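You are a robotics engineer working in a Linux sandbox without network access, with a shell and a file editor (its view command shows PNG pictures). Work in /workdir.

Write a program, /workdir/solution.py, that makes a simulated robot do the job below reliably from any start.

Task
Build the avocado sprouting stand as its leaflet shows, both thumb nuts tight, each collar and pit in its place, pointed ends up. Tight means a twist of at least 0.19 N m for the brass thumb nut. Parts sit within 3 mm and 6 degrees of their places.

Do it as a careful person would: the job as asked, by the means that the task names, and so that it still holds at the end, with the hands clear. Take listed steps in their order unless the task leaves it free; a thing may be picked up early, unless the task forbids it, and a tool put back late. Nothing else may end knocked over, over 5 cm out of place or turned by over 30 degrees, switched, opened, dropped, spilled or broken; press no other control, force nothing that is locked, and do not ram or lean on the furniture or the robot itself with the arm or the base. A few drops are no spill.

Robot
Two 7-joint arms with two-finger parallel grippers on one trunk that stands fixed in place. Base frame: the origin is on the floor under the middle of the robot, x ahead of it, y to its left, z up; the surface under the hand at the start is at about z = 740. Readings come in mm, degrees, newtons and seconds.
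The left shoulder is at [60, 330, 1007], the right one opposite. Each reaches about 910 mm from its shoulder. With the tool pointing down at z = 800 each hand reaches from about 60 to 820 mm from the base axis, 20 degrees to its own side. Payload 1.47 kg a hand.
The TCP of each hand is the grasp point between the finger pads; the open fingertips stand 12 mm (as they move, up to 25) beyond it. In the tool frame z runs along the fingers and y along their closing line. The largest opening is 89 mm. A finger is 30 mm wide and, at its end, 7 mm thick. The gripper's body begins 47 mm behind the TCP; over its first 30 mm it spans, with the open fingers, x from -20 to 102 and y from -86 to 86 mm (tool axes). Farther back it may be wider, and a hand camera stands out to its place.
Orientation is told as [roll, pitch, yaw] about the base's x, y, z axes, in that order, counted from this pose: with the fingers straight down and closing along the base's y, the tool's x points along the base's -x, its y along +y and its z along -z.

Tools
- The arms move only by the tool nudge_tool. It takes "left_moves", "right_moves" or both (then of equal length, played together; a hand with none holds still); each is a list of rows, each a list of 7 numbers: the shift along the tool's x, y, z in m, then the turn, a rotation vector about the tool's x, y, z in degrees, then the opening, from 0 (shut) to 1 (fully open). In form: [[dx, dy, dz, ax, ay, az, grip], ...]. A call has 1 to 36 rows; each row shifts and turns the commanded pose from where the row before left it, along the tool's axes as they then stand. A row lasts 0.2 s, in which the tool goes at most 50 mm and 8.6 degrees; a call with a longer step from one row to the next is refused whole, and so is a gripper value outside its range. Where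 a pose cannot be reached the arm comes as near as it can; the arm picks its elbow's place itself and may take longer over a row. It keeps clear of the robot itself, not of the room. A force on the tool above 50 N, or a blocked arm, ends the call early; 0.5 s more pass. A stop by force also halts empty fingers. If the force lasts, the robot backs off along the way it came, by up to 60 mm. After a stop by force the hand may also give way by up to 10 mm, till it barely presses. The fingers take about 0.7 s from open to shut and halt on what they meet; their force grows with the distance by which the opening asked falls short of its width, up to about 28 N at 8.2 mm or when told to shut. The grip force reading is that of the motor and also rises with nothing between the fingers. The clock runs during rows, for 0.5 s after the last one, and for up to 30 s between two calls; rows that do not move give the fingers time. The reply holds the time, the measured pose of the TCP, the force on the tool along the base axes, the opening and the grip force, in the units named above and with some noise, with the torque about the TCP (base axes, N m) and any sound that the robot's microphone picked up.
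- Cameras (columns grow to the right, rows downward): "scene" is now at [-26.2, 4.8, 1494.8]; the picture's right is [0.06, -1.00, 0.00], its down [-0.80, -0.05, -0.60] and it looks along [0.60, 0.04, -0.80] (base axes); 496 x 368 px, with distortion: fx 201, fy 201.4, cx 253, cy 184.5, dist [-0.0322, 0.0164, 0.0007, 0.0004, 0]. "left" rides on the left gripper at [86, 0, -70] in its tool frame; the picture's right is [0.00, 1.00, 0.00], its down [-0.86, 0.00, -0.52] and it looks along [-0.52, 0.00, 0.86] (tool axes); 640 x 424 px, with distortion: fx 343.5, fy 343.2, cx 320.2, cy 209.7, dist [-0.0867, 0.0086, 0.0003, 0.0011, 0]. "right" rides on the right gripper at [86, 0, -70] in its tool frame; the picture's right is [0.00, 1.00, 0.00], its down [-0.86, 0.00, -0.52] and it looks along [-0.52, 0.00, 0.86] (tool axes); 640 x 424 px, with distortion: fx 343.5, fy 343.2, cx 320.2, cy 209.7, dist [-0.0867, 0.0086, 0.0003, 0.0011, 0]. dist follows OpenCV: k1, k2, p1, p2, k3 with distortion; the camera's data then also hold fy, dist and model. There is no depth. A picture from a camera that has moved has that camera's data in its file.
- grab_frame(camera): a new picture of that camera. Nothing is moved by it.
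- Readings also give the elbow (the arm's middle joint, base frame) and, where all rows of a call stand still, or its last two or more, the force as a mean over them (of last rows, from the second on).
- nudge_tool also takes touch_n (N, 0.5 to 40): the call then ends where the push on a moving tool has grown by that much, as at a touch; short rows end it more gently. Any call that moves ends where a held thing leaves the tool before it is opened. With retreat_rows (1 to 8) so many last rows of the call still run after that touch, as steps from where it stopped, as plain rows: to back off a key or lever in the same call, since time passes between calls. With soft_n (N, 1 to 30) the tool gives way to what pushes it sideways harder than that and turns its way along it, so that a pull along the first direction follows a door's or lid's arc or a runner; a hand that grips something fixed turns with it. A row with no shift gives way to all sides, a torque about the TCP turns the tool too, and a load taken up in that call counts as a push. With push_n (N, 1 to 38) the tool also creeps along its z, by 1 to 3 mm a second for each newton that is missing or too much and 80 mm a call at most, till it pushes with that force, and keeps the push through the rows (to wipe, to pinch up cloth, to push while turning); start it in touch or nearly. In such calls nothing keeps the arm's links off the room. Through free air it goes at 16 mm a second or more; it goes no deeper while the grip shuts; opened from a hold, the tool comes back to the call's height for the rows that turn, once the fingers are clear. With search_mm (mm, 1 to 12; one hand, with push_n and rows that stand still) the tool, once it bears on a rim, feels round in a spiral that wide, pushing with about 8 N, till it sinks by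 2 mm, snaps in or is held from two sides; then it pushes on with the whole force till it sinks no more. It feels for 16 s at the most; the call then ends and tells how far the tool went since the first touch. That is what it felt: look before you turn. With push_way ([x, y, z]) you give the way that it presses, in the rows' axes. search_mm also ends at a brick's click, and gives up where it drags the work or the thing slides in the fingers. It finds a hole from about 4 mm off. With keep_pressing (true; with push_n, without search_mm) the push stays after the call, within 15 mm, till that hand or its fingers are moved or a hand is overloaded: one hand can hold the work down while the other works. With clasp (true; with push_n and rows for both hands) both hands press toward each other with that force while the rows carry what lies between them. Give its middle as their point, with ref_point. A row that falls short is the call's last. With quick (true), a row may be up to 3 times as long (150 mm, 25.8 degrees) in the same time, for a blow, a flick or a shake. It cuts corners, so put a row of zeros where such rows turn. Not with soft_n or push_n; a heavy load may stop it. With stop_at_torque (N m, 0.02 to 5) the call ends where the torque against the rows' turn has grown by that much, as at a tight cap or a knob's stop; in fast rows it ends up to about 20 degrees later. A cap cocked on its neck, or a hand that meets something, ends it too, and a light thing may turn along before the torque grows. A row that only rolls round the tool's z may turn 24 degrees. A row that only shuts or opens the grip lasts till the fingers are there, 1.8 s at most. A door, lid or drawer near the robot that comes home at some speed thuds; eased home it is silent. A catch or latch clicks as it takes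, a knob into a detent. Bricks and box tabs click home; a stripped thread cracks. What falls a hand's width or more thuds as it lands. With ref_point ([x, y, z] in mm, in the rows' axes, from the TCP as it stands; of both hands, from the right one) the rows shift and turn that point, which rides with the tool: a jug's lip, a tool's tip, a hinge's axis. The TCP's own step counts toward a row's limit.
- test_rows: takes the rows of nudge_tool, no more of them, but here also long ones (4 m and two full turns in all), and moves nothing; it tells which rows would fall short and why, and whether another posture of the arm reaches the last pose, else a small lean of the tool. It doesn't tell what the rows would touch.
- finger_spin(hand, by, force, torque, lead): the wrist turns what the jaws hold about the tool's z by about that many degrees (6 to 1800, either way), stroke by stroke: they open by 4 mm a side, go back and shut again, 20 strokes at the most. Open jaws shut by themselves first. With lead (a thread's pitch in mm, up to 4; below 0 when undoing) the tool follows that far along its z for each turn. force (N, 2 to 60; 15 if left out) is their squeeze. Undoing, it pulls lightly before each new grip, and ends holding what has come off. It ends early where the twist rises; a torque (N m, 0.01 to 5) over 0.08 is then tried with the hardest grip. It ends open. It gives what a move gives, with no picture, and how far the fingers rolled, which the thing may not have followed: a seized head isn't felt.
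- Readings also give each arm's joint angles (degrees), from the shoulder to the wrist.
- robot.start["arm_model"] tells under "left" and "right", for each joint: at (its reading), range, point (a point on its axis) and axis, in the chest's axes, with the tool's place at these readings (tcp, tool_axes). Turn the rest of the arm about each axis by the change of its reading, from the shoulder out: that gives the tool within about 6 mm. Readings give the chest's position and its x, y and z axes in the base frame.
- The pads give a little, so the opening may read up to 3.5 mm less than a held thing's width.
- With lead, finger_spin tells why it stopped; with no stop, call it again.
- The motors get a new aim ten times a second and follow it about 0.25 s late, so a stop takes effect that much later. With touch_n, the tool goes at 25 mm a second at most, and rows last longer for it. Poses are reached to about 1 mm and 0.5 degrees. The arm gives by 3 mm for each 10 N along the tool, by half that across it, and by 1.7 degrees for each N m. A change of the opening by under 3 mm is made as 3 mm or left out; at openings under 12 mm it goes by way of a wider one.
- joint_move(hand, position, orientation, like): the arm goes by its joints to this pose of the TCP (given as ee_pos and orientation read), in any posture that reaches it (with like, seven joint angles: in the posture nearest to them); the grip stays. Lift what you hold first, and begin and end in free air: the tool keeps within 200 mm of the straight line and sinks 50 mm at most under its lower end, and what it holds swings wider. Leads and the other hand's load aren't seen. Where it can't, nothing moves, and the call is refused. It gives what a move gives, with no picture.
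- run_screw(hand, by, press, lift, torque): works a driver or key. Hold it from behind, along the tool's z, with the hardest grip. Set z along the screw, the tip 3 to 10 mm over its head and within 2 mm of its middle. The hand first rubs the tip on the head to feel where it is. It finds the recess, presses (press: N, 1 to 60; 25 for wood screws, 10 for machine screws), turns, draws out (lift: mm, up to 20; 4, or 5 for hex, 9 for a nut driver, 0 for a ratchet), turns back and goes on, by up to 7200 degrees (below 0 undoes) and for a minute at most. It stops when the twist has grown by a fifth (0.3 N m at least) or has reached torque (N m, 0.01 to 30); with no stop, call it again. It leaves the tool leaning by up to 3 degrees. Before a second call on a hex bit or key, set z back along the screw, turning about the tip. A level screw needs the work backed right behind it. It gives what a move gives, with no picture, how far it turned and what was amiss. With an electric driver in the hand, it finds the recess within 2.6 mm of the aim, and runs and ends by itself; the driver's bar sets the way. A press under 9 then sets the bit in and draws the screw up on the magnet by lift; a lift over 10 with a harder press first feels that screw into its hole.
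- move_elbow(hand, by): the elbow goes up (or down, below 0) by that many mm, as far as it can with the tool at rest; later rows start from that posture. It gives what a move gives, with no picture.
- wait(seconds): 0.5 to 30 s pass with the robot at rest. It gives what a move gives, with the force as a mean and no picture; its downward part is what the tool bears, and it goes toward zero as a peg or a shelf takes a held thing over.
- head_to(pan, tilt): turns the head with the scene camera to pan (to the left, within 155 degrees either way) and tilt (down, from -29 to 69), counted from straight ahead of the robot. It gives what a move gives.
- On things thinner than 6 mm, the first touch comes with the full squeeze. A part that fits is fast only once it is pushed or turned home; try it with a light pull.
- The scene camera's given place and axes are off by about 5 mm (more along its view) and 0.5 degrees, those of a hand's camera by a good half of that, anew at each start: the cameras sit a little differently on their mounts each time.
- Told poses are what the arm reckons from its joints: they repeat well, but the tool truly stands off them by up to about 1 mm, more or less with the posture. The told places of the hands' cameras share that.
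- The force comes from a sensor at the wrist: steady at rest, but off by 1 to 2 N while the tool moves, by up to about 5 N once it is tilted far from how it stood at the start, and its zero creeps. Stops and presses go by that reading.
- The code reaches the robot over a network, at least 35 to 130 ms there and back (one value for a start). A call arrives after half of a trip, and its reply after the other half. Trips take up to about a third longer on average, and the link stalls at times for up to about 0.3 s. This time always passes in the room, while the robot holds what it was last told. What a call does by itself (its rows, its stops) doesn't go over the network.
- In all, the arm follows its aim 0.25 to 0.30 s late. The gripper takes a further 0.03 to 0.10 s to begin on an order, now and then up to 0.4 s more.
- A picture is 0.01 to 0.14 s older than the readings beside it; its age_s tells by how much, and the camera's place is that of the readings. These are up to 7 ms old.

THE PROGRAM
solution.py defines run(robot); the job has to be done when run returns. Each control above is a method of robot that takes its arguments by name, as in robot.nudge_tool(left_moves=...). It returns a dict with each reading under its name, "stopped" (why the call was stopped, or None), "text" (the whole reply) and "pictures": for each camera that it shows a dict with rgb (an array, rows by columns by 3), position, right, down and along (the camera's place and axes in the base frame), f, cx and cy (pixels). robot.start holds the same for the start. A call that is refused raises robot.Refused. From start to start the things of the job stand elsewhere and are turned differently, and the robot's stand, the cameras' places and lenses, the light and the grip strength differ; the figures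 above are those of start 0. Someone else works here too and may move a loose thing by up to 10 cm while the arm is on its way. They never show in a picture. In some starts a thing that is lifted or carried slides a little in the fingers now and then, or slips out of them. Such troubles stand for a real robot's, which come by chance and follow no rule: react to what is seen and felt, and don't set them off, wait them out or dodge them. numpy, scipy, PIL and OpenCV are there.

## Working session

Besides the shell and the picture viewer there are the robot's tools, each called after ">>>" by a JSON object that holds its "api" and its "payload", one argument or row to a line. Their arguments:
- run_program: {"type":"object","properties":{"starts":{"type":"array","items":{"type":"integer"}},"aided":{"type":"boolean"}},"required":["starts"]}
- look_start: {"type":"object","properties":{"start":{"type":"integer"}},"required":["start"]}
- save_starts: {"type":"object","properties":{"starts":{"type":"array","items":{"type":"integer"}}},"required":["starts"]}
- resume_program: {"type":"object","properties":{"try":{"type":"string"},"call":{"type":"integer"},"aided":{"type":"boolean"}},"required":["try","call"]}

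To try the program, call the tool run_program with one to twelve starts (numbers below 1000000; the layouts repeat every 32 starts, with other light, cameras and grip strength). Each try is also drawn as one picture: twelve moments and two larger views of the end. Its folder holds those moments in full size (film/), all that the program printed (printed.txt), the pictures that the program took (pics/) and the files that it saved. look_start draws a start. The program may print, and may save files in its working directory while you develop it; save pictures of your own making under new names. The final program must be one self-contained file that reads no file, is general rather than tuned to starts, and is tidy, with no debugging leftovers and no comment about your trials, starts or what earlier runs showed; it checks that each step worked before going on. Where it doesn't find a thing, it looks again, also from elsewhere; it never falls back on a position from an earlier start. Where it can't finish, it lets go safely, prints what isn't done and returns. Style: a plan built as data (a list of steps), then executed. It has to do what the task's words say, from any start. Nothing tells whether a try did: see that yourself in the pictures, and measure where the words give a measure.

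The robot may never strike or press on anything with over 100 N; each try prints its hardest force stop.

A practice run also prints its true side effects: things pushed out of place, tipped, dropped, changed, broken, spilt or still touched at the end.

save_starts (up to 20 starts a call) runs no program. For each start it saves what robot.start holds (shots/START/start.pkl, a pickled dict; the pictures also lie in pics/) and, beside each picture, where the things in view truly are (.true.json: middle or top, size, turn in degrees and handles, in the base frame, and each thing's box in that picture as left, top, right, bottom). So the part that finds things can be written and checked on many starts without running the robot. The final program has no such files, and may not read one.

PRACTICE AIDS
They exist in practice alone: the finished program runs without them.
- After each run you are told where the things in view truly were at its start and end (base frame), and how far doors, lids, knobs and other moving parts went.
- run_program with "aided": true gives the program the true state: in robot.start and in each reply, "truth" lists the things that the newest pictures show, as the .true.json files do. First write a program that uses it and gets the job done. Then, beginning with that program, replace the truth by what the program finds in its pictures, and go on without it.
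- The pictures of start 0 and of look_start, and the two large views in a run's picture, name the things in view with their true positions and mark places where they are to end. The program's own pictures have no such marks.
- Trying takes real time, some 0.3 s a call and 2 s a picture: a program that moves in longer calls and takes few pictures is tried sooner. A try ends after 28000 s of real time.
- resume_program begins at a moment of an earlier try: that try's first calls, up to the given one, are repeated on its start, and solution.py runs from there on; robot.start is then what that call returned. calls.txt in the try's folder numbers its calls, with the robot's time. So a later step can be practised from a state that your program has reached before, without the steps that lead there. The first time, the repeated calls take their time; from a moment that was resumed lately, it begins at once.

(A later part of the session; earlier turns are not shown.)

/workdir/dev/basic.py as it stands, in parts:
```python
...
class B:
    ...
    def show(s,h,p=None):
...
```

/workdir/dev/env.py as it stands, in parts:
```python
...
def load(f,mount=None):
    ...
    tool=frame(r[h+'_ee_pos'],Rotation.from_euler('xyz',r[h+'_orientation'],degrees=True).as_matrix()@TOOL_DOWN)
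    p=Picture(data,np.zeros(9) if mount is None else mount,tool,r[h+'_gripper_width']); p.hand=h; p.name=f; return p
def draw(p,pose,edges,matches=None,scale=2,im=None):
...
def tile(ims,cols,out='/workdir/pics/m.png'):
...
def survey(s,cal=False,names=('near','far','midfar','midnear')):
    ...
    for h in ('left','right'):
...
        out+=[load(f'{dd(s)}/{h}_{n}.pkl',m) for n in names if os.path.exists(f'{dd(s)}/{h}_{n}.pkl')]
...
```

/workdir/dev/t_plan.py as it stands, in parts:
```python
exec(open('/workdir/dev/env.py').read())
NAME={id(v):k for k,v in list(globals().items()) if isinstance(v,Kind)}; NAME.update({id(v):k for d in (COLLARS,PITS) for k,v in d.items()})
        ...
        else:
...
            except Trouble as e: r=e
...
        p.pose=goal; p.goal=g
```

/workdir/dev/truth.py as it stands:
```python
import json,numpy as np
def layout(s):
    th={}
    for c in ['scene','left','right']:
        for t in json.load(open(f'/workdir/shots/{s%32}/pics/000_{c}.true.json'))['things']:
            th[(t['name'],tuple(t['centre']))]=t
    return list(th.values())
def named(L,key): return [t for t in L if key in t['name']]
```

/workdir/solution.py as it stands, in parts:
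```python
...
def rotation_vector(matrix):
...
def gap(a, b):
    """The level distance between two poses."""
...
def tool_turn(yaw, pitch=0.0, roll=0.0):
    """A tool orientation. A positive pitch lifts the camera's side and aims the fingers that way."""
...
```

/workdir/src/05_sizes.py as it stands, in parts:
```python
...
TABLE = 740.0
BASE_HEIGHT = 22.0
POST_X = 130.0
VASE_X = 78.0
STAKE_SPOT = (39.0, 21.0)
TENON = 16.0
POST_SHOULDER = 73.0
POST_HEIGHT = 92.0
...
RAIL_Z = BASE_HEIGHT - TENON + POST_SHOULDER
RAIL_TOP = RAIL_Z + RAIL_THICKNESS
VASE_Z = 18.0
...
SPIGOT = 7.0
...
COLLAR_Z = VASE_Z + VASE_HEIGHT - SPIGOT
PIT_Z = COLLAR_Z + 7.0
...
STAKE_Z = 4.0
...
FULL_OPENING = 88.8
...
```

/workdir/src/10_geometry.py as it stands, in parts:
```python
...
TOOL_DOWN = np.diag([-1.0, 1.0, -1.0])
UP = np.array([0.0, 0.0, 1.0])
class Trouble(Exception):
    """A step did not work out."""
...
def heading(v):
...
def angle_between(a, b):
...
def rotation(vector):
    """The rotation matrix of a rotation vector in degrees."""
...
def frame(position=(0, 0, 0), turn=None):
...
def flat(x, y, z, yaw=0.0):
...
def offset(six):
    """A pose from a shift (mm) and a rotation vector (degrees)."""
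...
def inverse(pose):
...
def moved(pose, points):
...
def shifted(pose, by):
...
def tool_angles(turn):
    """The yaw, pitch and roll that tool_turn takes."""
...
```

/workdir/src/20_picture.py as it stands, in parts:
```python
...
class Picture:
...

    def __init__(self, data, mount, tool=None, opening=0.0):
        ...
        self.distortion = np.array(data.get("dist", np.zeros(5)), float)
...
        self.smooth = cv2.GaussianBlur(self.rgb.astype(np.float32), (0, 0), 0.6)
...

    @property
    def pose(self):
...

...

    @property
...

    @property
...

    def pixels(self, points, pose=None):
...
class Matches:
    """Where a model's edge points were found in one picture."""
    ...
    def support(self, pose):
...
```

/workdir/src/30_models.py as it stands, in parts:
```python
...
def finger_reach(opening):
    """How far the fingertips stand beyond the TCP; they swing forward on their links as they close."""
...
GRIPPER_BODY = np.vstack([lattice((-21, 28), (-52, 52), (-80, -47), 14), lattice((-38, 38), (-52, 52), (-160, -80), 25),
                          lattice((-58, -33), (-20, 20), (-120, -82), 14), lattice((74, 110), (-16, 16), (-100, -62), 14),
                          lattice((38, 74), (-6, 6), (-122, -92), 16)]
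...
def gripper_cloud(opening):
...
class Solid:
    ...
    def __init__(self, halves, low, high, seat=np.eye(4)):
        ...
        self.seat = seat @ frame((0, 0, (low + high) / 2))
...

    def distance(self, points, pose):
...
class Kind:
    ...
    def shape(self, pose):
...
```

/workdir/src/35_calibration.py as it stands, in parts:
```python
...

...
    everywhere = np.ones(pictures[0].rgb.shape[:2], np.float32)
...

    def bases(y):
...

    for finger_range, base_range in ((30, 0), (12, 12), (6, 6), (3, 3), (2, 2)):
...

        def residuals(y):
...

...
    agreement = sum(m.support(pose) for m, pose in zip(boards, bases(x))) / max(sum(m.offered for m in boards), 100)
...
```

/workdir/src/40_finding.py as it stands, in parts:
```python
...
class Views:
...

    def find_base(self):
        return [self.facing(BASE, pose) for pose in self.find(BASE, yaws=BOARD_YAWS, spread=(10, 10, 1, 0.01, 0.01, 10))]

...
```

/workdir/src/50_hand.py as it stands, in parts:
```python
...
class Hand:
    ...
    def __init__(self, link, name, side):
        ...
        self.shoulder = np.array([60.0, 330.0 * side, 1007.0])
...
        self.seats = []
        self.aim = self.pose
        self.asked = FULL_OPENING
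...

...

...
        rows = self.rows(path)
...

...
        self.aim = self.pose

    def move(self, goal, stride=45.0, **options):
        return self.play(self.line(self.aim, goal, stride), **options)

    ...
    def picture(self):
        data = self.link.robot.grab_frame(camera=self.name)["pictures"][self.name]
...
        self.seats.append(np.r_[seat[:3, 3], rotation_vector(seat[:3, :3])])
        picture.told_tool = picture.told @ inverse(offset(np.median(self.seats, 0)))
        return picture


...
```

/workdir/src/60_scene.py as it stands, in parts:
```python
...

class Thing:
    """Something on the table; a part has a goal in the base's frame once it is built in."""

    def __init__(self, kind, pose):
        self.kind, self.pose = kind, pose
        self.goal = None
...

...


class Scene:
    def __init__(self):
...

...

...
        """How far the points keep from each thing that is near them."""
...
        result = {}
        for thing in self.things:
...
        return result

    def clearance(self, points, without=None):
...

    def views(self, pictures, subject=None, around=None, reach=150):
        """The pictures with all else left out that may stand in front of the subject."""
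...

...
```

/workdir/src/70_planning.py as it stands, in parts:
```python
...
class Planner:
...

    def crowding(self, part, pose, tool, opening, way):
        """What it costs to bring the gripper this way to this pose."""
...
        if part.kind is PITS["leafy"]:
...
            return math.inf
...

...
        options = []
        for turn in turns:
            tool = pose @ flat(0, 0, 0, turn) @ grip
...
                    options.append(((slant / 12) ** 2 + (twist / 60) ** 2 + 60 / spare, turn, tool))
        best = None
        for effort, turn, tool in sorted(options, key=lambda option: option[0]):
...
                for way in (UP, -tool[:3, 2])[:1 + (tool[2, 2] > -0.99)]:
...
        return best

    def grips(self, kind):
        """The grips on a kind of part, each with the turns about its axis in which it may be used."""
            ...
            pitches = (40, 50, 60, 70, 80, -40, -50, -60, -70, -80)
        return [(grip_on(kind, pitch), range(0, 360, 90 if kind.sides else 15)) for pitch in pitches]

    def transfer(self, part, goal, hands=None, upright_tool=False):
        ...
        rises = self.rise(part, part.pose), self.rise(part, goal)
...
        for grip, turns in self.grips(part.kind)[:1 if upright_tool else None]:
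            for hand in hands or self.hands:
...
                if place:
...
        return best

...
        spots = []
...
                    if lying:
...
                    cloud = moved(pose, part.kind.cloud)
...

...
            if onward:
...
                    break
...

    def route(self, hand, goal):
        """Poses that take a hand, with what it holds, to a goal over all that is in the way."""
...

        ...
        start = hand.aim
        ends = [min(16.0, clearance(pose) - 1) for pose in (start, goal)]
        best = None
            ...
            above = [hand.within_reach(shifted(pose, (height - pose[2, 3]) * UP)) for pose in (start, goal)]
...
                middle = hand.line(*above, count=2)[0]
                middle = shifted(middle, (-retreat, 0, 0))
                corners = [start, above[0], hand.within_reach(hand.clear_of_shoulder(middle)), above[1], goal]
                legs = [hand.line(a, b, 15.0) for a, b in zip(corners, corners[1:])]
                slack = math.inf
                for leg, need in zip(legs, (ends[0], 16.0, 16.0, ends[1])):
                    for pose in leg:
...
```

```bash
cd /workdir
python - <<'E'
s=open('src/20_picture.py').read()
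s=s.replace('''    """One camera frame; its pose follows the latest calibration of the camera's mount."""
''','''    """One camera frame. Its pose follows the latest calibration: the camera's shift and turn on its mount, then the arm's offset."""
''')
s=s.replace("self.mount, self.tool, self.opening = mount, tool, opening","self.mount, self.told_tool, self.opening = mount, tool, opening")
s=s.replace('''        return self.told @ offset(self.mount)
''','''        return self.mounted(self.mount)

    def mounted(self, mount):
        return shifted(self.told @ offset(mount[:6]), mount[6:])

    @property
    def tool(self):
        return shifted(self.told_tool, self.mount[6:])
''')
s=s.replace('''            if self.tool is not None:
                mask[''','''            mask[''')
open('src/20_picture.py','w').write(s)
s=open('src/35_calibration.py').read()
a=s.index('def calibrate(')
s=s[:a]+'''def calibrate(pictures, mounts, base):
    """Fit both hands' mounts to their own fingers and to the stand's base. Gives the base's pose and the share of edges that agree."""
    everywhere = np.ones(pictures[0].rgb.shape[:2], np.float32)
    sides = [int(picture.mount is mounts[1]) for picture in pictures]
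    spread = np.r_[np.tile([3, 3, 6, 0.4, 0.4, 0.4, 1, 1, 1.5], 2), 10, 10, 3, np.full(3 * len(pictures), 0.3)]
    x = np.r_[mounts[0], mounts[1], np.zeros(len(spread) - 18)]

    def bases(y):
        return [shifted(base @ flat(y[18], y[19], 0, y[20]), slack) for slack in y[21:].reshape(-1, 3)]

    for finger_range, base_range in ((30, 0), (12, 12), (6, 6), (3, 3), (2, 2)):
        fingers = [Matches(p, p.tool, fingertip_edges(p.opening), finger_range, everywhere) for p in pictures]
        boards = [Matches(p, pose, BASE.edges(p, pose) if base_range else [], max(base_range, 1))
                  for p, pose in zip(pictures, bases(x))]

        def residuals(y):
            terms = [y / spread]
            for picture, side, finger, board, pose in zip(pictures, sides, fingers, boards, bases(y)):
                mount = y[9 * side:9 * side + 9]
                camera = picture.mounted(mount)
                terms.append(0.7 * finger.residuals(shifted(picture.told_tool, mount[6:]), max(1.0, finger_range / 3), camera))
                terms.append(board.residuals(pose, max(0.5, base_range / 4), camera))
            return np.concatenate(terms)

        x = least_squares(residuals, x, x_scale=spread, max_nfev=8).x
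        mounts[0][:], mounts[1][:] = x[:9], x[9:18]
        for picture in pictures:
            picture.cache.pop("clear", None)
    agreement = sum(m.support(pose) for m, pose in zip(boards, bases(x))) / max(sum(m.offered for m in boards), 100)
    return base @ flat(x[18], x[19], 0, x[20]), agreement
'''
open('src/35_calibration.py','w').write(s)
s=open('src/50_hand.py').read()
s=s.replace("self.mount = np.zeros(6)","self.mount = np.zeros(9)")
s=s.replace('''    @property
    def pose(self):
        turn = Rotation.from_euler("xyz", self.reading("orientation"), degrees=True).as_matrix()
        return frame(self.reading("ee_pos"), turn @ TOOL_DOWN)
''','''    @property
    def told(self):
        turn = Rotation.from_euler("xyz", self.reading("orientation"), degrees=True).as_matrix()
        return frame(self.reading("ee_pos"), turn @ TOOL_DOWN)

    @property
    def pose(self):
        return shifted(self.told, self.mount[6:])
''')
s=s.replace('''        picture = Picture(data, self.mount, self.pose, self.opening)
        seat = inverse(self.pose) @ picture.told''','''        picture = Picture(data, self.mount, self.told, self.opening)
        seat = inverse(self.told) @ picture.told''').replace("picture.tool = picture.told @ inverse","picture.told_tool = picture.told @ inverse")
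s=s.replace('''    def move(self, goal''','''    def reaches(self, path):
        rows = self.rows(path)
        return len(rows) > 36 or "short" not in self.link.robot.test_rows(**{f"{self.name}_moves": rows})["text"]

    def reset(self):
        """Go to the resting pose in a posture that leaves the wrist room to turn either way."""
        self.link.call("joint_move", hand=self.name, position=[412, 330 * self.side, 1046], orientation=[0, 31, 180],
                       like=[0, -50, 0, 155, 0, 44, 0])
        self.aim = self.pose

    def move(self, goal''')
open('src/50_hand.py','w').write(s)

s=open('src/30_models.py').read()
s=s.replace('''        self.radius = float(np.hypot(np.linalg.norm(self.halves), self.half_height))
''','''        self.corners = moved(self.seat, block(self.halves[0], self.halves[-1], -self.half_height, self.half_height))
''')
open('src/30_models.py','w').write(s)

s=open('src/60_scene.py').read()
a=s.index('class Thing:'); b=s.index('class Scene:')
s=s[:a]+'''class Thing:
    """Something on the table; a part has a goal in the base's frame once it is built in."""

    def __init__(self, kind, pose):
        self.kind, self.pose = kind, pose
        self.goal = None
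        self.bounded = None

    def bounds(self):
        """The lowest and highest corner of a box around each of its solids."""
        if self.bounded is not self.pose:
            corners = [moved(self.pose, solid.corners) for solid in self.kind.solids]
            self.boxes, self.bounded = [(points.min(0), points.max(0)) for points in corners], self.pose
        return self.boxes


'''+s[b:]
a=s.index('    def distances('); b=s.index('    def views(')
s=s[:a]+'''    def distances(self, points, without=None, within=25.0):
        """How far the points keep from each thing that is near them."""
        x, y, z = np.ascontiguousarray(points.T)
        least, most = points.min(0) - within, points.max(0) + within
        result = {}
        for thing in self.things:
            for solid, (low, high) in zip(thing.kind.solids, thing.bounds()) if thing is not without else ():
                if (high > least).all() and (low < most).all():
                    near = ((z < high[2] + within) & (x > low[0] - within) & (x < high[0] + within)
                            & (y > low[1] - within) & (y < high[1] + within))
                    if near.any():
                        result[thing] = min(result.get(thing, within), solid.distance(points[near], thing.pose))
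        return result

    def clearance(self, points, without=None):
        return min([points[:, 2].min() - TABLE, 25.0, *self.distances(points, without).values()])

'''+s[b:]
open('src/60_scene.py','w').write(s)

s=open('src/70_planning.py').read()
a=s.index('    def crowding('); b=s.index('    def grips(')
s=s[:a]+'''    def crowding(self, part, pose, tool, opening, way):
        """What it costs to bring the gripper this way to this pose."""
        points = moved(tool, gripper_cloud(round(opening))) + np.array([0, 12, 30, 60])[:, None, None] * way
        room = [3 * (points[0, :, 2].min() - TABLE - 1)]
        if room[0] > 0.5:
            room += self.scene.distances(points.reshape(-1, 3), part, 12.0).values()
        if part.kind is PITS["leafy"]:
            room.append(part.kind.solids[-1].distance(points.reshape(-1, 3), pose))
            room.append(part.kind.solids[-2].distance(points[:, -len(GRIPPER_BODY):].reshape(-1, 3), pose))
        if min(room) < 0.5:
            return math.inf
        return sum((12 - distance) ** 2 / 10 + 20 / distance - 20 / 12 for distance in room if distance < 12)

    def stance(self, hand, part, pose, grip, turns, rise, limit):
        """The best stance among these turns about the part's axis that costs less than limit, or None."""
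        options = []
        for turn in turns:
            tool = pose @ flat(0, 0, 0, turn) @ grip
            slant, spare = angle_between(tool[:3, 2], -UP), hand.spare_reach(shifted(tool, rise * UP))
            if slant < 72 and spare > 4:
                twist = abs(hand.twist(tool))
                if twist < (150 if slant < 25 else 110):
                    options.append(((slant / 12) ** 2 + (twist / 60) ** 2 + 60 / spare, turn, tool))
        best = None
        for effort, turn, tool in sorted(options, key=lambda option: option[0]):
            for room, narrowness in ((22, 0), (12, 3)):
                for way in (UP, -tool[:3, 2])[:1 + (tool[2, 2] > -0.99)]:
                    if effort + narrowness < limit - 0.5:
                        cost = effort + narrowness + self.crowding(part, pose, tool, part.kind.width + room, way)
                        if cost < limit:
                            best, limit = Stance(cost, turn, tool, part.kind.width + room, way), cost
        return best

'''+s[b:]
s=s.replace("range(0, 360, 90 if kind.sides else 10)","range(0, 360, 90 if kind.sides else 15)")
a=s.index('        best = None\n        for grip, turns in self.grips'); b=s.index('    def route(')
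s=s[:a]+'''        best, limit = None, 150.0
        for grip, turns in self.grips(part.kind)[:1 if upright_tool else None]:
            for hand in hands or self.hands:
                off_middle = abs(grip[0, 3]) / 4 * (part.kind is RAIL)
                pick = self.stance(hand, part, part.pose, grip, turns, rises[0], limit - off_middle)
                place = pick and self.stance(hand, part, goal, grip, turns, rises[1], limit - off_middle - pick.cost)
                if place:
                    best, limit = Transfer(hand, grip, pick, place), pick.cost + place.cost + off_middle
        return best

    def free_spots(self, part):
        """Poses on the open table where a part can be set down, the roomiest first."""
        lying = part.kind is PITS["leafy"]
        spots = []
        for x in range(360, 681, 40):
            for y in range(-320, 321, 40):
                for yaw in range(0, 360, 45) if lying else (heading(part.pose[:, 0]),):
                    pose = flat(x, y, TABLE, yaw)
                    if lying:
                        pose = pose @ frame((-PIT_BELLY, 0, 17.5), rotation((0, 90, 0)))
                    cloud = moved(pose, part.kind.cloud)
                    on_table = min(cv2.pointPolygonTest(self.scene.table, tuple(map(float, point[:2])), True) for point in cloud[::5])
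                    room = min([on_table - 30, 70, *self.scene.distances(cloud, part, 70.0).values()])
                    if room > 15:
                        spots.append((pose, room - math.hypot(x - 520, y) / 15))
        return [pose for pose, _ in sorted(spots, key=second, reverse=True)]

    def relay(self, part, goal, **wishes):
        """A spot on the table, within reach now, from where the part can go on to its goal; with the way there."""
        start, found = part.pose, []
        for spot in self.free_spots(part)[:60]:
            first = self.transfer(part, spot)
            part.pose = spot
            onward = first and self.transfer(part, goal, **wishes)
            part.pose = start
            if onward:
                found.append(((spot, first), -first.cost - onward.cost))
                if len(found) > 3 * (part.kind is PITS["leafy"]):
                    break
        if not found:
            raise Trouble("no hand can take the part to its place")
        return max(found, key=second)[0]

'''+s[b:]
s=s.replace("for retreat in (0, 120):","for retreat in (0, 120, -70):").replace("hand.clear_of_shoulder(middle)","hand.within_reach(hand.clear_of_shoulder(middle))")
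s=s.replace("min(20.0, clearance(pose) - 1)","min(16.0, clearance(pose) - 1)").replace("(ends[0], 20.0, 20.0, ends[1])","(ends[0], 16.0, 16.0, ends[1])")
open('src/70_planning.py','w').write(s)
s=open('dev/env.py').read()
s=s.replace("np.zeros(6) if mount is None","np.zeros(9) if mount is None").replace("m=C[(s,h)][0].copy() if cal else np.zeros(6)","m=np.r_[C[(s,h)][0],0,0,0] if cal else np.zeros(9)")
open('dev/env.py','w').write(s)
s=open('dev/t_plan.py').read()
s=s.replace("        else: print('  ',NAME[id(k)],'NO PLAN',p.pose[:3,3].round(),'%.1fs'%(time.time()-t0))","""        else:
            try: sp,pl=PL.relay(p,goal,upright_tool=k is NUT); r=(sp[:3,3].round(),sp[:3,2].round(1),pl.hand.name,tool_angles(pl.pick.tool[:3,:3]).round(),tool_angles(pl.place.tool[:3,:3]).round(),round(pl.cost))
            except Trouble as e: r=e
            print('  ',NAME[id(k)],'RELAY',p.pose[:3,3].round(),r,'%.1fs'%(time.time()-t0))""")
open('dev/t_plan.py','w').write(s)
E
python dev/t_plan.py 41 42; cat > dev/t_cal4.py <<'E'
exec(open('/workdir/dev/env.py').read())
C=pickle.load(open('/workdir/dev/cal.pkl','rb'))
for s in (33,55):
    P=survey(s,False,('midfar','midnear','top','spin0','spin3')); t=time.time()
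    b=Views(P).find_base()[0]; b[2,3]=740; M=[P[0].mount,P[-1].mount]
    b,a=calibrate(P,M,b); print(s,b[:3,3],a,time.time()-t); print(M[0],C[(s,'left')][0],C[(s,'left')][1][:3,3]); print(M[1],C[(s,'right')][0],C[(s,'right')][1][:3,3])
E
python dev/t_cal4.py
```

```text
41 ['LEAFLET', 'BASE', 'RAIL', 'POST', 'POST', 'HOLDER', 'RACK', 'bare', 'sprouted', 'STAKE', 'leafy', 'white', 'teal', 'yellow', 'NUT', 'NUT', 'REST', 'VASE', 'VASE', 'VASE']
   POST left [109.  -0.  -0.] tw-60 sp283 op42 c1 -> [-180.   -0.    0.] tw15 sp115 op42 c1 n12 top870 0.0+0.0s
   POST left [-164.   10.   -0.] tw24 sp352 op42 c1 -> [-180.   10.    0.] tw38 sp38 op42 c3 n12 top873 0.0+0.1s
   RAIL right [165.   4. -13.] tw-53 sp304 op82 c2 -> [-90.  -0.  -0.] tw58 sp27 op82 c4 n18 top897 0.0+0.0s
   NUT left [-148.    0.   -0.] tw39 sp219 op46 c1 -> [165.  -0.   0.] tw0 sp109 op46 c5 n10 top892 0.0+0.0s
   NUT RELAY [721. 354. 740.] (array([360., -80., 740.]), array([0., 0., 1.]), 'left', array([175.,  -0.,  -0.]), array([130.,   0.,   0.]), 1) 0.1s
   VASE left [162.   0.  -0.] tw-7 sp388 op68 c0 -> [120.   0.   0.] tw-40 sp94 op68 c1 n12 top964 0.2+0.0s
   VASE left [175.   0.  -0.] tw1 sp103 op68 c1 -> [150.  -0.   0.] tw-4 sp63 op68 c2 n12 top989 0.1+0.1s
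   VASE left [161.  10.  -0.] tw5 sp25 op68 c3 -> [120.  10.   0.] tw-30 sp66 op68 c2 n10 top967 0.1+0.1s
   white right [-174.   10.    0.] tw1 sp343 op78 c1 -> [-150.   10.    0.] tw-8 sp20 op78 c4 n15 top922 0.1+0.1s
   teal right [-160.   20.    0.] tw3 sp225 op78 c8 -> [-120.   20.   -0.] tw31 sp96 op78 c4 n10 top923 0.6+0.1s
   yellow right [-128.    0.   -0.] tw2 sp232 op78 c0 -> [-135.   -0.   -0.] tw19 sp59 op78 c1 n13 top919 0.1+0.1s
   bare right [-134.   10.   -0.] tw41 sp64 op57 c2 -> [-150.   10.    0.] tw-8 sp20 op57 c8 n14 top945 0.1+0.1s
   sprouted right [124.  10.   0.] tw-62 sp57 op57 c4 -> [-150.   10.    0.] tw-2 sp64 op57 c5 n16 top969 0.2+0.1s
   leafy RELAY [ 702. -273.  762.] no hand can take the part to its place 19.7s
   STAKE right [-178.   10.   -0.] tw3 sp56 op28 c2 -> [-120.   10.   -0.] tw33 sp46 op28 c16 n16 top1166 0.2+0.3s
42 ['LEAFLET', 'BASE', 'RAIL', 'POST', 'POST', 'HOLDER', 'RACK', 'bare', 'sprouted', 'STAKE', 'leafy', 'white', 'teal', 'NUT', 'NUT', 'REST', 'VASE', 'VASE', 'VASE']
   POST left [85. -0.  0.] tw-81 sp320 op42 c2 -> [-180.   -0.   -0.] tw15 sp115 op42 c1 n14 top870 0.0+0.0s
   POST left [176.  10.   0.] tw1 sp370 op42 c1 -> [-180.   10.   -0.] tw38 sp39 op42 c3 n12 top872 0.0+0.1s
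   RAIL right [-179.   -5.   -2.] tw-26 sp284 op82 c1 -> [-90.   0.  -0.] tw58 sp27 op82 c4 n16 top896 0.0+0.0s
   NUT left [-171.   -0.   -0.] tw-1 sp432 op46 c0 -> [165.  -0.  -0.] tw0 sp110 op46 c5 n14 top892 0.1+0.1s
   NUT RELAY [704. 367. 740.] (array([400., -40., 740.]), array([0., 0., 1.]), 'left', array([-177.,    0.,   -0.]), array([138.,   0.,   0.]), 1) 0.1s
   VASE left [139.  -0.   0.] tw-7 sp258 op68 c0 -> [120.  -0.   0.] tw-40 sp94 op68 c1 n10 top964 0.3+0.1s
   VASE left [168.  -0.  -0.] tw-7 sp149 op68 c0 -> [150.  -0.  -0.] tw-4 sp64 op68 c2 n12 top989 0.1+0.1s
   VASE left [153.  10.  -0.] tw-7 sp43 op68 c2 -> [120.  10.   0.] tw-30 sp66 op68 c2 n12 top992 0.1+0.1s
   white right [-175.   10.   -0.] tw-3 sp292 op78 c1 -> [-150.   10.   -0.] tw-8 sp20 op78 c4 n15 top921 0.1+0.1s
   teal right [172.  30.  -0.] tw-11 sp25 op78 c11 -> [-135.   30.   -0.] tw15 sp139 op78 c7 n15 top924 0.1+0.1s
   yellow missing
   bare right [-133.   10.   -0.] tw40 sp75 op57 c2 -> [-150.   10.   -0.] tw-8 sp19 op57 c8 n12 top945 0.1+0.1s
   sprouted right [122.  10.  -0.] tw-67 sp64 op57 c5 -> [-150.   10.   -0.] tw-2 sp64 op57 c5 n16 top969 0.4+0.1s
   leafy RELAY [ 912. -202.  757.] no hand can take the part to its place 3.0s
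   STAKE right [-174.   10.    0.] tw5 sp66 op28 c2 -> [-120.   10.   -0.] tw33 sp46 op28 c16 n16 top1166 0.2+0.3s
33 [634.05   3.95 740.  ] 0.9482343037050929 6.10823130607605
[ 0.31  0.67 -0.94  0.06 -0.01 -0.02  0.37 -0.17  0.22] [ 0.23  0.66 -0.82  0.06  0.01 -0.1 ] [633.62   4.06 739.63]
[ 2.75  2.29  0.52 -0.25  0.28 -0.16 -0.37  0.15 -1.56] [ 2.86  2.26  0.56 -0.26  0.25 -0.15] [634.46   3.81 741.53]
55 [636.46  92.06 740.  ] 0.9540310204247192 6.325972080230713
[ 3.39  0.63  4.12 -0.03 -0.02 -0.27 -0.72  0.92 -2.26] [ 3.39  0.67  4.29 -0.01 -0.01 -0.26] [637.35  91.28 741.99]
[ 3.29 -0.27 -5.05 -0.1  -0.13 -0.17  0.73 -0.93 -1.66] [ 3.25 -0.3  -5.1  -0.11 -0.13 -0.2 ] [635.67  93.04 741.65]
```

```bash
cd /workdir && cat > src/80_building.py <<'E'
# ---------------------------------------------------------------- looking and handling


class Builder:
    """Carries out the steps with both hands."""

    def __init__(self, robot):
        self.link = Link(robot)
        self.hands = [Hand(self.link, "left", 1), Hand(self.link, "right", -1)]
        self.scene = Scene()
        self.planner = Planner(self.scene, self.hands)

    # ---- getting about

    def go(self, hand, goal):
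        """Take a hand to a pose by a free way, with the other hand out of it."""
        for other in self.hands:
            if other is not hand and not other.part and gap(other.aim, other.parking) > 20:
                self.travel(other, other.parking)
        self.travel(hand, goal)

    def travel(self, hand, goal):
        stopped = hand.play(self.planner.route(hand, goal))
        miss = inverse(goal) @ hand.pose
        if stopped or np.linalg.norm(miss[:3, 3]) > 6 or np.linalg.norm(rotation_vector(miss[:3, :3])) > 3:
            raise Trouble(f"the {hand.name} hand did not get to its pose ({stopped or 'out of reach'})")

    def look_down(self, hand, x, y, z=1150.0):
        """A picture straight down from this point."""
        turn = tool_turn(180, 31)
        self.go(hand, hand.within_reach(frame((x, y, z) - turn @ CAMERA_SEAT, turn)))
        return hand.picture()

    def overview(self, hand, shift=(0, 0)):
        return [self.look_down(hand, x + shift[0], (y + shift[1]) * hand.side)
                for x, y in ((450, 330), (740, 330), (690, 50), (450, 50))]

    def survey(self):
        """Look over the table, find the stand's base, calibrate the cameras on it and find the parts."""
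        for hand in self.hands:
            hand.set_opening(FULL_OPENING)
            hand.reset()
        pictures = [picture for hand in self.hands for picture in self.overview(hand)]
        views = Views(pictures)
        self.scene.table = views.table_top()
        views.keep_within(self.scene.table, -15)
        for pose in views.find_leaflet():
            views.hide(LEAFLET.shape(self.scene.add(LEAFLET, pose).pose))
        bases = views.find_base()
        if not bases:
            raise Trouble("the stand's base is not in sight")
        base = flat(*bases[0][:2, 3], TABLE, heading(bases[0][:, 0]))
        around = []
        for hand in self.hands[::-1]:
            for twist in (-135, -45, 45, 135):
                turn = tool_turn(heading(base[:3, 3] - hand.shoulder) + 180 + twist)
                self.go(hand, hand.within_reach(frame((*base[:2, 3], 985), turn), 20))
                around.append(hand.picture())
        mounts = [hand.mount for hand in self.hands]
        base, agreement = calibrate(around + pictures[2:4] + pictures[6:8], mounts, base)
        if agreement < 0.5:
            raise Trouble("the cameras' views of the base do not agree")
        for hand in self.hands:
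            hand.aim = hand.pose
        for picture in pictures:
            picture.cache.pop("clear", None)
        self.scene.base = self.scene.add(BASE, Views(pictures + around).facing(BASE, base))
        self.scene.take_stock(pictures + around)

    # ---- taking up

    def take(self, part, plan):
        """Look at a part from close by, grip it and lift it."""
        hand, stance = plan.hand, plan.pick
        rise = self.planner.rise(part, part.pose)
        hand.asked = stance.opening
        self.go(hand, hand.within_reach(stance.backed(55), 3))
        views = self.scene.views([hand.picture()], part, part.pose[:3, 3])
        spread = (6, 6, 1, 1, 1, 3) if part.kind is RAIL else (6, 6, 0.3, 0.01, 0.01, 5)
        pose, agreement = views.fit(part.kind, part.pose, spread, (12, 6, 3, 2))
        if agreement < 0.35:
            raise Trouble("the part is not where it was seen")
        part.pose = pose
        tool = pose @ flat(0, 0, 0, stance.turn) @ plan.grip
        hand.move(shifted(tool, 40 * stance.way))
        if hand.move(tool, touch_n=8):
            raise Trouble("the fingers met something on the way down")
        hand.set_opening(part.kind.width - 10)
        if abs(hand.opening - part.kind.width + 1) > 3.5:
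            raise Trouble("the fingers did not close on the part")
        hold = inverse(hand.pose) @ part.pose
        hand.part, hand.hold = part, inverse(plan.grip)
        hand.hold = shifted(hand.hold, (hold[:3, 3] - hand.hold[:3, 3]) * (1, 0, 1))
        self.measure_hold(hand, hand.picture())
        hand.move(shifted(hand.aim, rise * UP), 12.0)
        self.measure_hold(hand, hand.picture())

    def measure_hold(self, hand, picture):
        """Fit the held part to a picture of the hand's own camera."""
        pad = frame((0, 0, finger_reach(hand.opening) - 10))
        pose, agreement = fit_pose([picture], hand.part.kind.edges,
                                   lambda x: picture.tool @ pad @ offset(x) @ inverse(pad) @ hand.hold,
                                   (2, 0.3, 2, 0.3, 3, 0.3), (12, 6, 3, 2))
        return inverse(picture.tool) @ pose, agreement

    # ---- setting down

    def measure_stand(self, hand, picture):
        base = self.scene.base
        views = self.scene.views([picture], base, base.pose[:3, 3])
        if hand.part:
            views.hide(hand.part.kind.shape(picture.tool @ hand.hold))
        pose, agreement = views.fit(BASE, base.pose, (2, 2, 0.01, 0.01, 0.01, 1), (8, 4, 2))
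        if agreement > 0.4:
            self.scene.set_base(pose)
        return agreement

    def let_go(self, hand, stance):
        hand.set_opening(stance.opening)
        hand.part.pose = hand.pose @ hand.hold
        hand.part = None
        hand.move(hand.within_reach(shifted(hand.aim, 55 * stance.way), 3), 20.0)

    def lower(self, hand, tool, depth):
        """Lower the held part into its seat; it meets the seat's rim this far above home."""
        hand.move(shifted(tool, (depth + 4) * UP), 20.0)
        hand.move(shifted(tool, -1.5 * UP), touch_n=5)
        if hand.pose[2, 3] - tool[2, 3] > 2.0:
            hand.play([hand.aim] * 2, push_n=12, search_mm=4, push_way=[float(v) for v in -UP @ tool[:3, :3]])
            hand.move(shifted(hand.aim, (tool[2, 3] - 1.5 - hand.aim[2, 3]) * UP), touch_n=8)
        if hand.pose[2, 3] - tool[2, 3] > 2.0:
            raise Trouble("the part does not go into its place")

    def put_down(self, part, spot, plan):
        hand = plan.hand
        tool = spot @ flat(0, 0, 0, plan.place.turn) @ inverse(hand.hold)
        self.go(hand, shifted(tool, 15 * UP))
        hand.move(shifted(tool, -3 * UP), touch_n=3)
        self.let_go(hand, plan.place)

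    def screw_on(self, hand, tool):
        hand.move(shifted(tool, 15 * UP), 20.0)
        hand.move(tool, touch_n=4)
        for _ in range(2):
            self.link.call("finger_spin", hand=hand.name, by=1800, force=25, torque=0.25, lead=1.0)
        hand.aim = hand.pose

    def build_in(self, step):
        wishes = {"upright_tool": step.kind is NUT}
        goal = self.scene.base.pose @ step.goal
        if not self.scene.loose(step.kind):
            self.scene.take_stock([picture for hand in self.hands for picture in self.overview(hand)])
        parts = self.scene.loose(step.kind)
        plans = [(part, self.planner.transfer(part, goal, **wishes)) for part in parts]
        part, plan = min(plans, key=lambda pair: pair[1].cost if pair[1] else math.inf)
        if not plan:
            spot, plan = self.planner.relay(part, goal, **wishes)
            self.take(part, plan)
            self.put_down(part, spot, plan)
            plan = self.planner.transfer(part, goal, **wishes)
        hand = plan.hand
        self.take(part, plan)
        rise = self.planner.rise(part, goal)

        def tool():
            return self.scene.base.pose @ step.goal @ flat(0, 0, 0, plan.place.turn) @ inverse(hand.hold)

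        self.go(hand, shifted(tool(), rise * UP))
        picture = hand.picture()
        self.measure_hold(hand, picture)
        self.measure_stand(hand, picture)
        if step.kind is NUT:
            self.screw_on(hand, tool())
        else:
            self.lower(hand, tool(), step.depth)
        self.let_go(hand, plan.place)
        part.goal = step.goal
        hand.picture()
E
cat > src/90_plan.py <<'E'
# ---------------------------------------------------------------- the plan


class Step:
    """A part, its place in the base's frame, and how far it goes down from where it first meets its seat."""

    def __init__(self, name, kind, place, depth):
        self.name, self.kind, self.goal, self.depth = name, kind, frame(place), depth


PLACES = (("NEW", -VASE_X, "white", "bare"), ("SPROUTED", 0.0, "teal", "sprouted"), ("IN LEAF", VASE_X, "yellow", "leafy"))
ENDS = (("NEW", -POST_X), ("IN LEAF", POST_X))

PLAN = [
    *[Step(f"the post at the {end} end", POST, (x, 0, BASE_HEIGHT - TENON), TENON) for end, x in ENDS],
    Step("the rail", RAIL, (0, 0, RAIL_Z), POST_HEIGHT - POST_SHOULDER),
    *[Step(f"the thumb nut at the {end} end", NUT, (x, 0, RAIL_TOP), 10) for end, x in ENDS],
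    *[Step(f"the vase at {label}", VASE, (x, 0, VASE_Z), RAIL_TOP - VASE_Z) for label, x, _, _ in PLACES],
    *[Step(f"the {colour} collar", COLLARS[colour], (x, 0, COLLAR_Z), SPIGOT) for _, x, colour, _ in PLACES],
    *[Step(f"the {pit} pit", PITS[pit], (x, 0, PIT_Z), 45) for _, x, _, pit in PLACES],
    Step("the stake", STAKE, (*STAKE_SPOT, STAKE_Z), RAIL_TOP - STAKE_Z),
]


def run(robot):
    builder = Builder(robot)
    builder.survey()
    for step in PLAN:
        builder.build_in(step)
E
python - <<'E'
s=open('/workdir/src/05_sizes.py').read()
s+="CAMERA_SEAT = np.array([86.0, 0.0, -70.0])\n"
open('/workdir/src/05_sizes.py','w').write(s)
s=open('/workdir/src/50_hand.py').read()
s=s.replace("        self.seats = []\n","        self.parking = frame((340, 470 * side, 1070), tool_turn(180 + 20 * side, 15))\n        self.seats = []\n")
open('/workdir/src/50_hand.py','w').write(s)
s=open('/workdir/src/40_finding.py').read()
s=s.replace('''    def find_base(self):''','''    def find_leaflet(self):
        return self.find(LEAFLET, yaws=np.arange(-110, -69, 2), spread=(30, 30, 0.3, 0.01, 0.01, 10), reaches=(24, 12, 6, 3), least=0.1)

    def find_base(self):''')
open('/workdir/src/40_finding.py','w').write(s)
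E
cat > dev/tail.py <<'E'


# ======== development only
import pickle, time, traceback
_LOG=open('log.txt','w')
def log(*a): print(*a,file=_LOG,flush=True)
np.set_printoptions(precision=1,suppress=True,linewidth=200)
NAME={id(v):k for k,v in list(globals().items()) if isinstance(v,Kind)}; NAME.update({id(v):k for d in (COLLARS,PITS) for k,v in d.items()})
_N={'call':0,'pic':0,'B':None}
def six(T): return np.r_[T[:3,3],rotation_vector(T[:3,:3])]
_call=Link.call
def call(self,control,**a):
    r=_call(self,control,**a); _N['call']+=1
    h=a.get('hand') or ('left' if 'left_moves' in a else 'right')
    o={k:(np.round(v,2).tolist() if k=='push_way' else v) for k,v in a.items() if 'moves' not in k and k not in('hand','like','position','orientation')}
    hand=[x for x in _N['B'].hands if x.name==h][0]
    log(f"  #{_N['call']} t{r['time_s']:.0f} {h[0]} {control[:6]} n{len(a.get(h+'_moves',[]))} {o or ''} p{hand.pose[:3,3]} a{tool_angles(hand.pose[:3,:3])} F{np.array(r[h+'_ft_force'])} w{r[h+'_gripper_width']}",('STOP '+str(r['stopped'])) if r['stopped'] else '', 'q%s'%np.array(r[h+'_joint angles']).round().astype(int) if len(a.get(h+'_moves',[]))>7 else '')
    extra=[l for l in r['text'].split('\n') if not l.startswith(('left_','right_','time_s','chest','head'))and l.strip()]
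    if extra and ('push_n' in a or control=='finger_spin' or any('sound' in l or 'hear' in l for l in extra)): log('      ',' | '.join(extra)[:500], 'M',r[h+'_moment'])
    return r
Link.call=call
_picture=Hand.picture
def picture(self):
    p=_picture(self); _N['call']+=1; _N['pic']+=1; p.n=_N['pic']
    pickle.dump(dict(rgb=p.rgb,told=p.told,told_tool=p.told_tool,focal=p.focal,centre=p.centre,distortion=p.distortion,mount=p.mount.copy(),opening=p.opening,hand=self.name,
        held=(NAME[id(self.part.kind)],self.hold) if self.part else None,things=[(NAME[id(t.kind)],t.pose,t.goal) for t in _N['B'].scene.things]),open('p%03d.pkl'%p.n,'wb'))
    return p
Hand.picture=picture
_grab=None
_fit=fit_pose
def fit_pose(pictures,edges_of,place,spread,*a,**k):
    pose,ag=_fit(pictures,edges_of,place,spread,*a,**k)
    if len(pictures)<=3 and _N.get('on'):
        kind=getattr(edges_of,'__self__',None); p0=place(np.zeros(len(spread))); c=(0,0,kind.low if kind else 0)
        log(f"    fit {NAME.get(id(kind))} p{[p.n for p in pictures]} ag{ag:.2f} at{pose[:3,3]} d{moved(pose,c)-moved(p0,c)} r{rotation_vector(pose[:3,:3]@p0[:3,:3].T)}")
    return pose,ag
def _wrap(cls,name,before=None,after=None):
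    f=getattr(cls,name)
    def g(self,*a,**k):
        if before: before(self,*a,**k)
        r=f(self,*a,**k)
        if after: after(self,r,*a,**k)
        return r
    setattr(cls,name,g)
_wrap(Builder,'__init__',before=lambda s,r:_N.update(B=s))
_wrap(Builder,'build_in',before=lambda s,st:log('STEP',st.name,'cpu %.0f'%time.process_time()))
_wrap(Scene,'take_stock',before=lambda s,*a,**k:_N.update(on=False),after=lambda s,r,*a,**k:(_N.update(on=True),log('STOCK',[(NAME[id(t.kind)],*t.pose[:3,3].round().astype(int).tolist()) for t in s.things if t.goal is None],[h.mount for h in _N['B'].hands])))
_init=Trouble.__init__
def _ti(self,*a): log('TROUBLE',*a); _init(self,*a)
Trouble.__init__=_ti
_run=run
def run(robot):
    try: _run(robot)
    except Exception:
        log(traceback.format_exc()); print(traceback.format_exc()[-300:])
E
cat > dev/build.sh <<'E'
#!/bin/bash
# build.sh [dev [extra python]]
cd /workdir; python - "$@" <<'P'
import glob,sys
parts=[open(f).read().strip('\n') for f in sorted(glob.glob('src/*.py'))]
s=parts[0]+'\n\n'+'\n\n\n'.join(parts[1:])+'\n'
if len(sys.argv)>1: s+=open('dev/tail.py').read()+'\n'+'\n'.join(sys.argv[2:])+'\n'
compile(s,'solution.py','exec'); open('solution.py','w').write(s); print(len(s.splitlines()),'lines')
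P
E
chmod +x dev/build.sh; cat >> dev/env.py <<'E'
KIND={k:v for k,v in list(globals().items()) if isinstance(v,Kind)}; KIND.update(COLLARS); KIND.update(PITS)
def lp(run,n):
    d=pickle.load(open(glob.glob(f'/workdir/runs/{run}*/p{n:03d}.pkl')[0],'rb')); T=d['told']
    p=Picture(dict(rgb=d['rgb'],right=T[:3,0],down=T[:3,1],along=T[:3,2],position=T[:3,3],f=d['focal'][0],fy=d['focal'][1],cx=d['centre'][0],cy=d['centre'][1],dist=d['distortion']),d['mount'],d['told_tool'],d['opening'])
    p.held=d['held']; p.things=d['things']; p.n=n; p.hand=d['hand']; return p
def six(T): return np.r_[T[:3,3],rotation_vector(T[:3,:3])]
E
cat > dev/show.py <<'E'
# show.py run cols scale n1 n2 .. [-o] (-o: overlay believed poses)
exec(open('/workdir/dev/env.py').read())
a=[x for x in sys.argv[1:] if x!='-o']; ims=[]; sc=float(a[2])
for n in a[3:]:
    r=a[0]
    if ':' in n: r,n=n.split(':')
    p=lp(r,int(n)); im=cv2.resize(p.rgb[:,:,::-1].copy(),None,fx=sc,fy=sc,interpolation=cv2.INTER_CUBIC if sc>=1 else cv2.INTER_AREA)
    if '-o' in sys.argv:
        for nm,T in [(t[0],t[1]) for t in p.things]+([(p.held[0],p.tool@p.held[1])] if p.held else []):
            if ((moved(T,KIND[nm].cloud)-p.eye)@p.pose[:3,2]).min()<10: continue
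            for e in KIND[nm].edges(p,T):
                for u in p.pixels(moved(T,e.points[::2])):
                    u=((u+.5)*sc).astype(int)
                    if 0<=u[0]<im.shape[1] and 0<=u[1]<im.shape[0]: im[u[1],u[0]]=(0,255,0)
    cv2.putText(im,str(n),(4,16),0,.6,(0,0,255),2); ims.append(im)
tile(ims,int(a[1]))
E
dev/build.sh dev "PLAN[5:]=[]"
```

```text
1455 lines
```

>>> {"api": "run_program", "payload": {
  "starts": [1]
}}

```text
start 1: the program ran to its end; ended at 185 s after 85 calls; force stops 0; side effects: sprouter rail is still touched; picture: runs/009_start1/film.png
truly, at the start (base frame, mm): sprouting stand base middle [634.0, 4.0, 751.0], turned -91.0 degrees; stand post middle [581.0, 282.0, 791.0], turned -109.0 degrees; stand post middle [562.0, 229.0, 791.0], turned -109.0 degrees; vase rail middle [398.0, 127.0, 748.0], turned -75.0 degrees; glass vase middle [430.0, 389.0, 790.0], turned -139.0 degrees; white pit collar middle [635.0, -285.0, 749.0], turned 156.0 degrees; bare avocado pit middle [746.0, -203.0, 809.0], turned -89.0 degrees; glass vase middle [756.0, 279.0, 790.0], turned -4.0 degrees; teal pit collar middle [470.0, -282.0, 749.0], turned 123.0 degrees; sprouted avocado pit middle [747.0, -263.0, 807.0], turned -89.0 degrees; glass vase middle [664.0, 272.0, 790.0], turned -86.0 degrees; yellow pit collar middle [533.0, -183.0, 749.0], turned -114.0 degrees; leafy avocado pit middle [764.0, 116.0, 755.0], turned 2.0 degrees; bamboo stake middle [748.0, -299.0, 852.0], turned -89.0 degrees; brass thumb nut middle [583.0, 398.0, 748.0], turned 37.0 degrees; brass thumb nut middle [675.0, 335.0, 748.0], turned -171.0 degrees
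truly, at the end (base frame, mm): sprouting stand base middle [634.0, 1.0, 751.0], turned -92.0 degrees; stand post middle [629.0, -129.0, 793.0], turned -92.0 degrees; stand post middle [639.0, 131.0, 793.0], turned 178.0 degrees; vase rail middle [636.0, 4.0, 844.0], turned -92.0 degrees; glass vase middle [430.0, 389.0, 790.0], turned -139.0 degrees; white pit collar middle [635.0, -285.0, 749.0], turned 156.0 degrees; bare avocado pit middle [746.0, -203.0, 809.0], turned -89.0 degrees; glass vase middle [756.0, 279.0, 790.0], turned -4.0 degrees; teal pit collar middle [470.0, -282.0, 749.0], turned 123.0 degrees; sprouted avocado pit middle [747.0, -263.0, 807.0], turned -89.0 degrees; glass vase middle [664.0, 272.0, 790.0], turned -86.0 degrees; yellow pit collar middle [533.0, -183.0, 749.0], turned -114.0 degrees; leafy avocado pit middle [764.0, 116.0, 755.0], turned 2.0 degrees; bamboo stake middle [748.0, -299.0, 852.0], turned -89.0 degrees; rail rest middle [495.0, 25.0, 749.0], turned -85.0 degrees; post holder middle [572.0, 256.0, 750.0], turned -109.0 degrees
 r=f(self,*a,**k)
  File "solution.py", line 1364, in build_in
    self.lower(hand, tool(), step.depth)
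    ~~~~~~~~~~^^^^^^^^^^^^^^^^^^^^^^^^^^
  File "solution.py", line 1321, in lower
    raise Trouble("the part does not go into its place")
<run_path>.Trouble: the part does not go into its place
```

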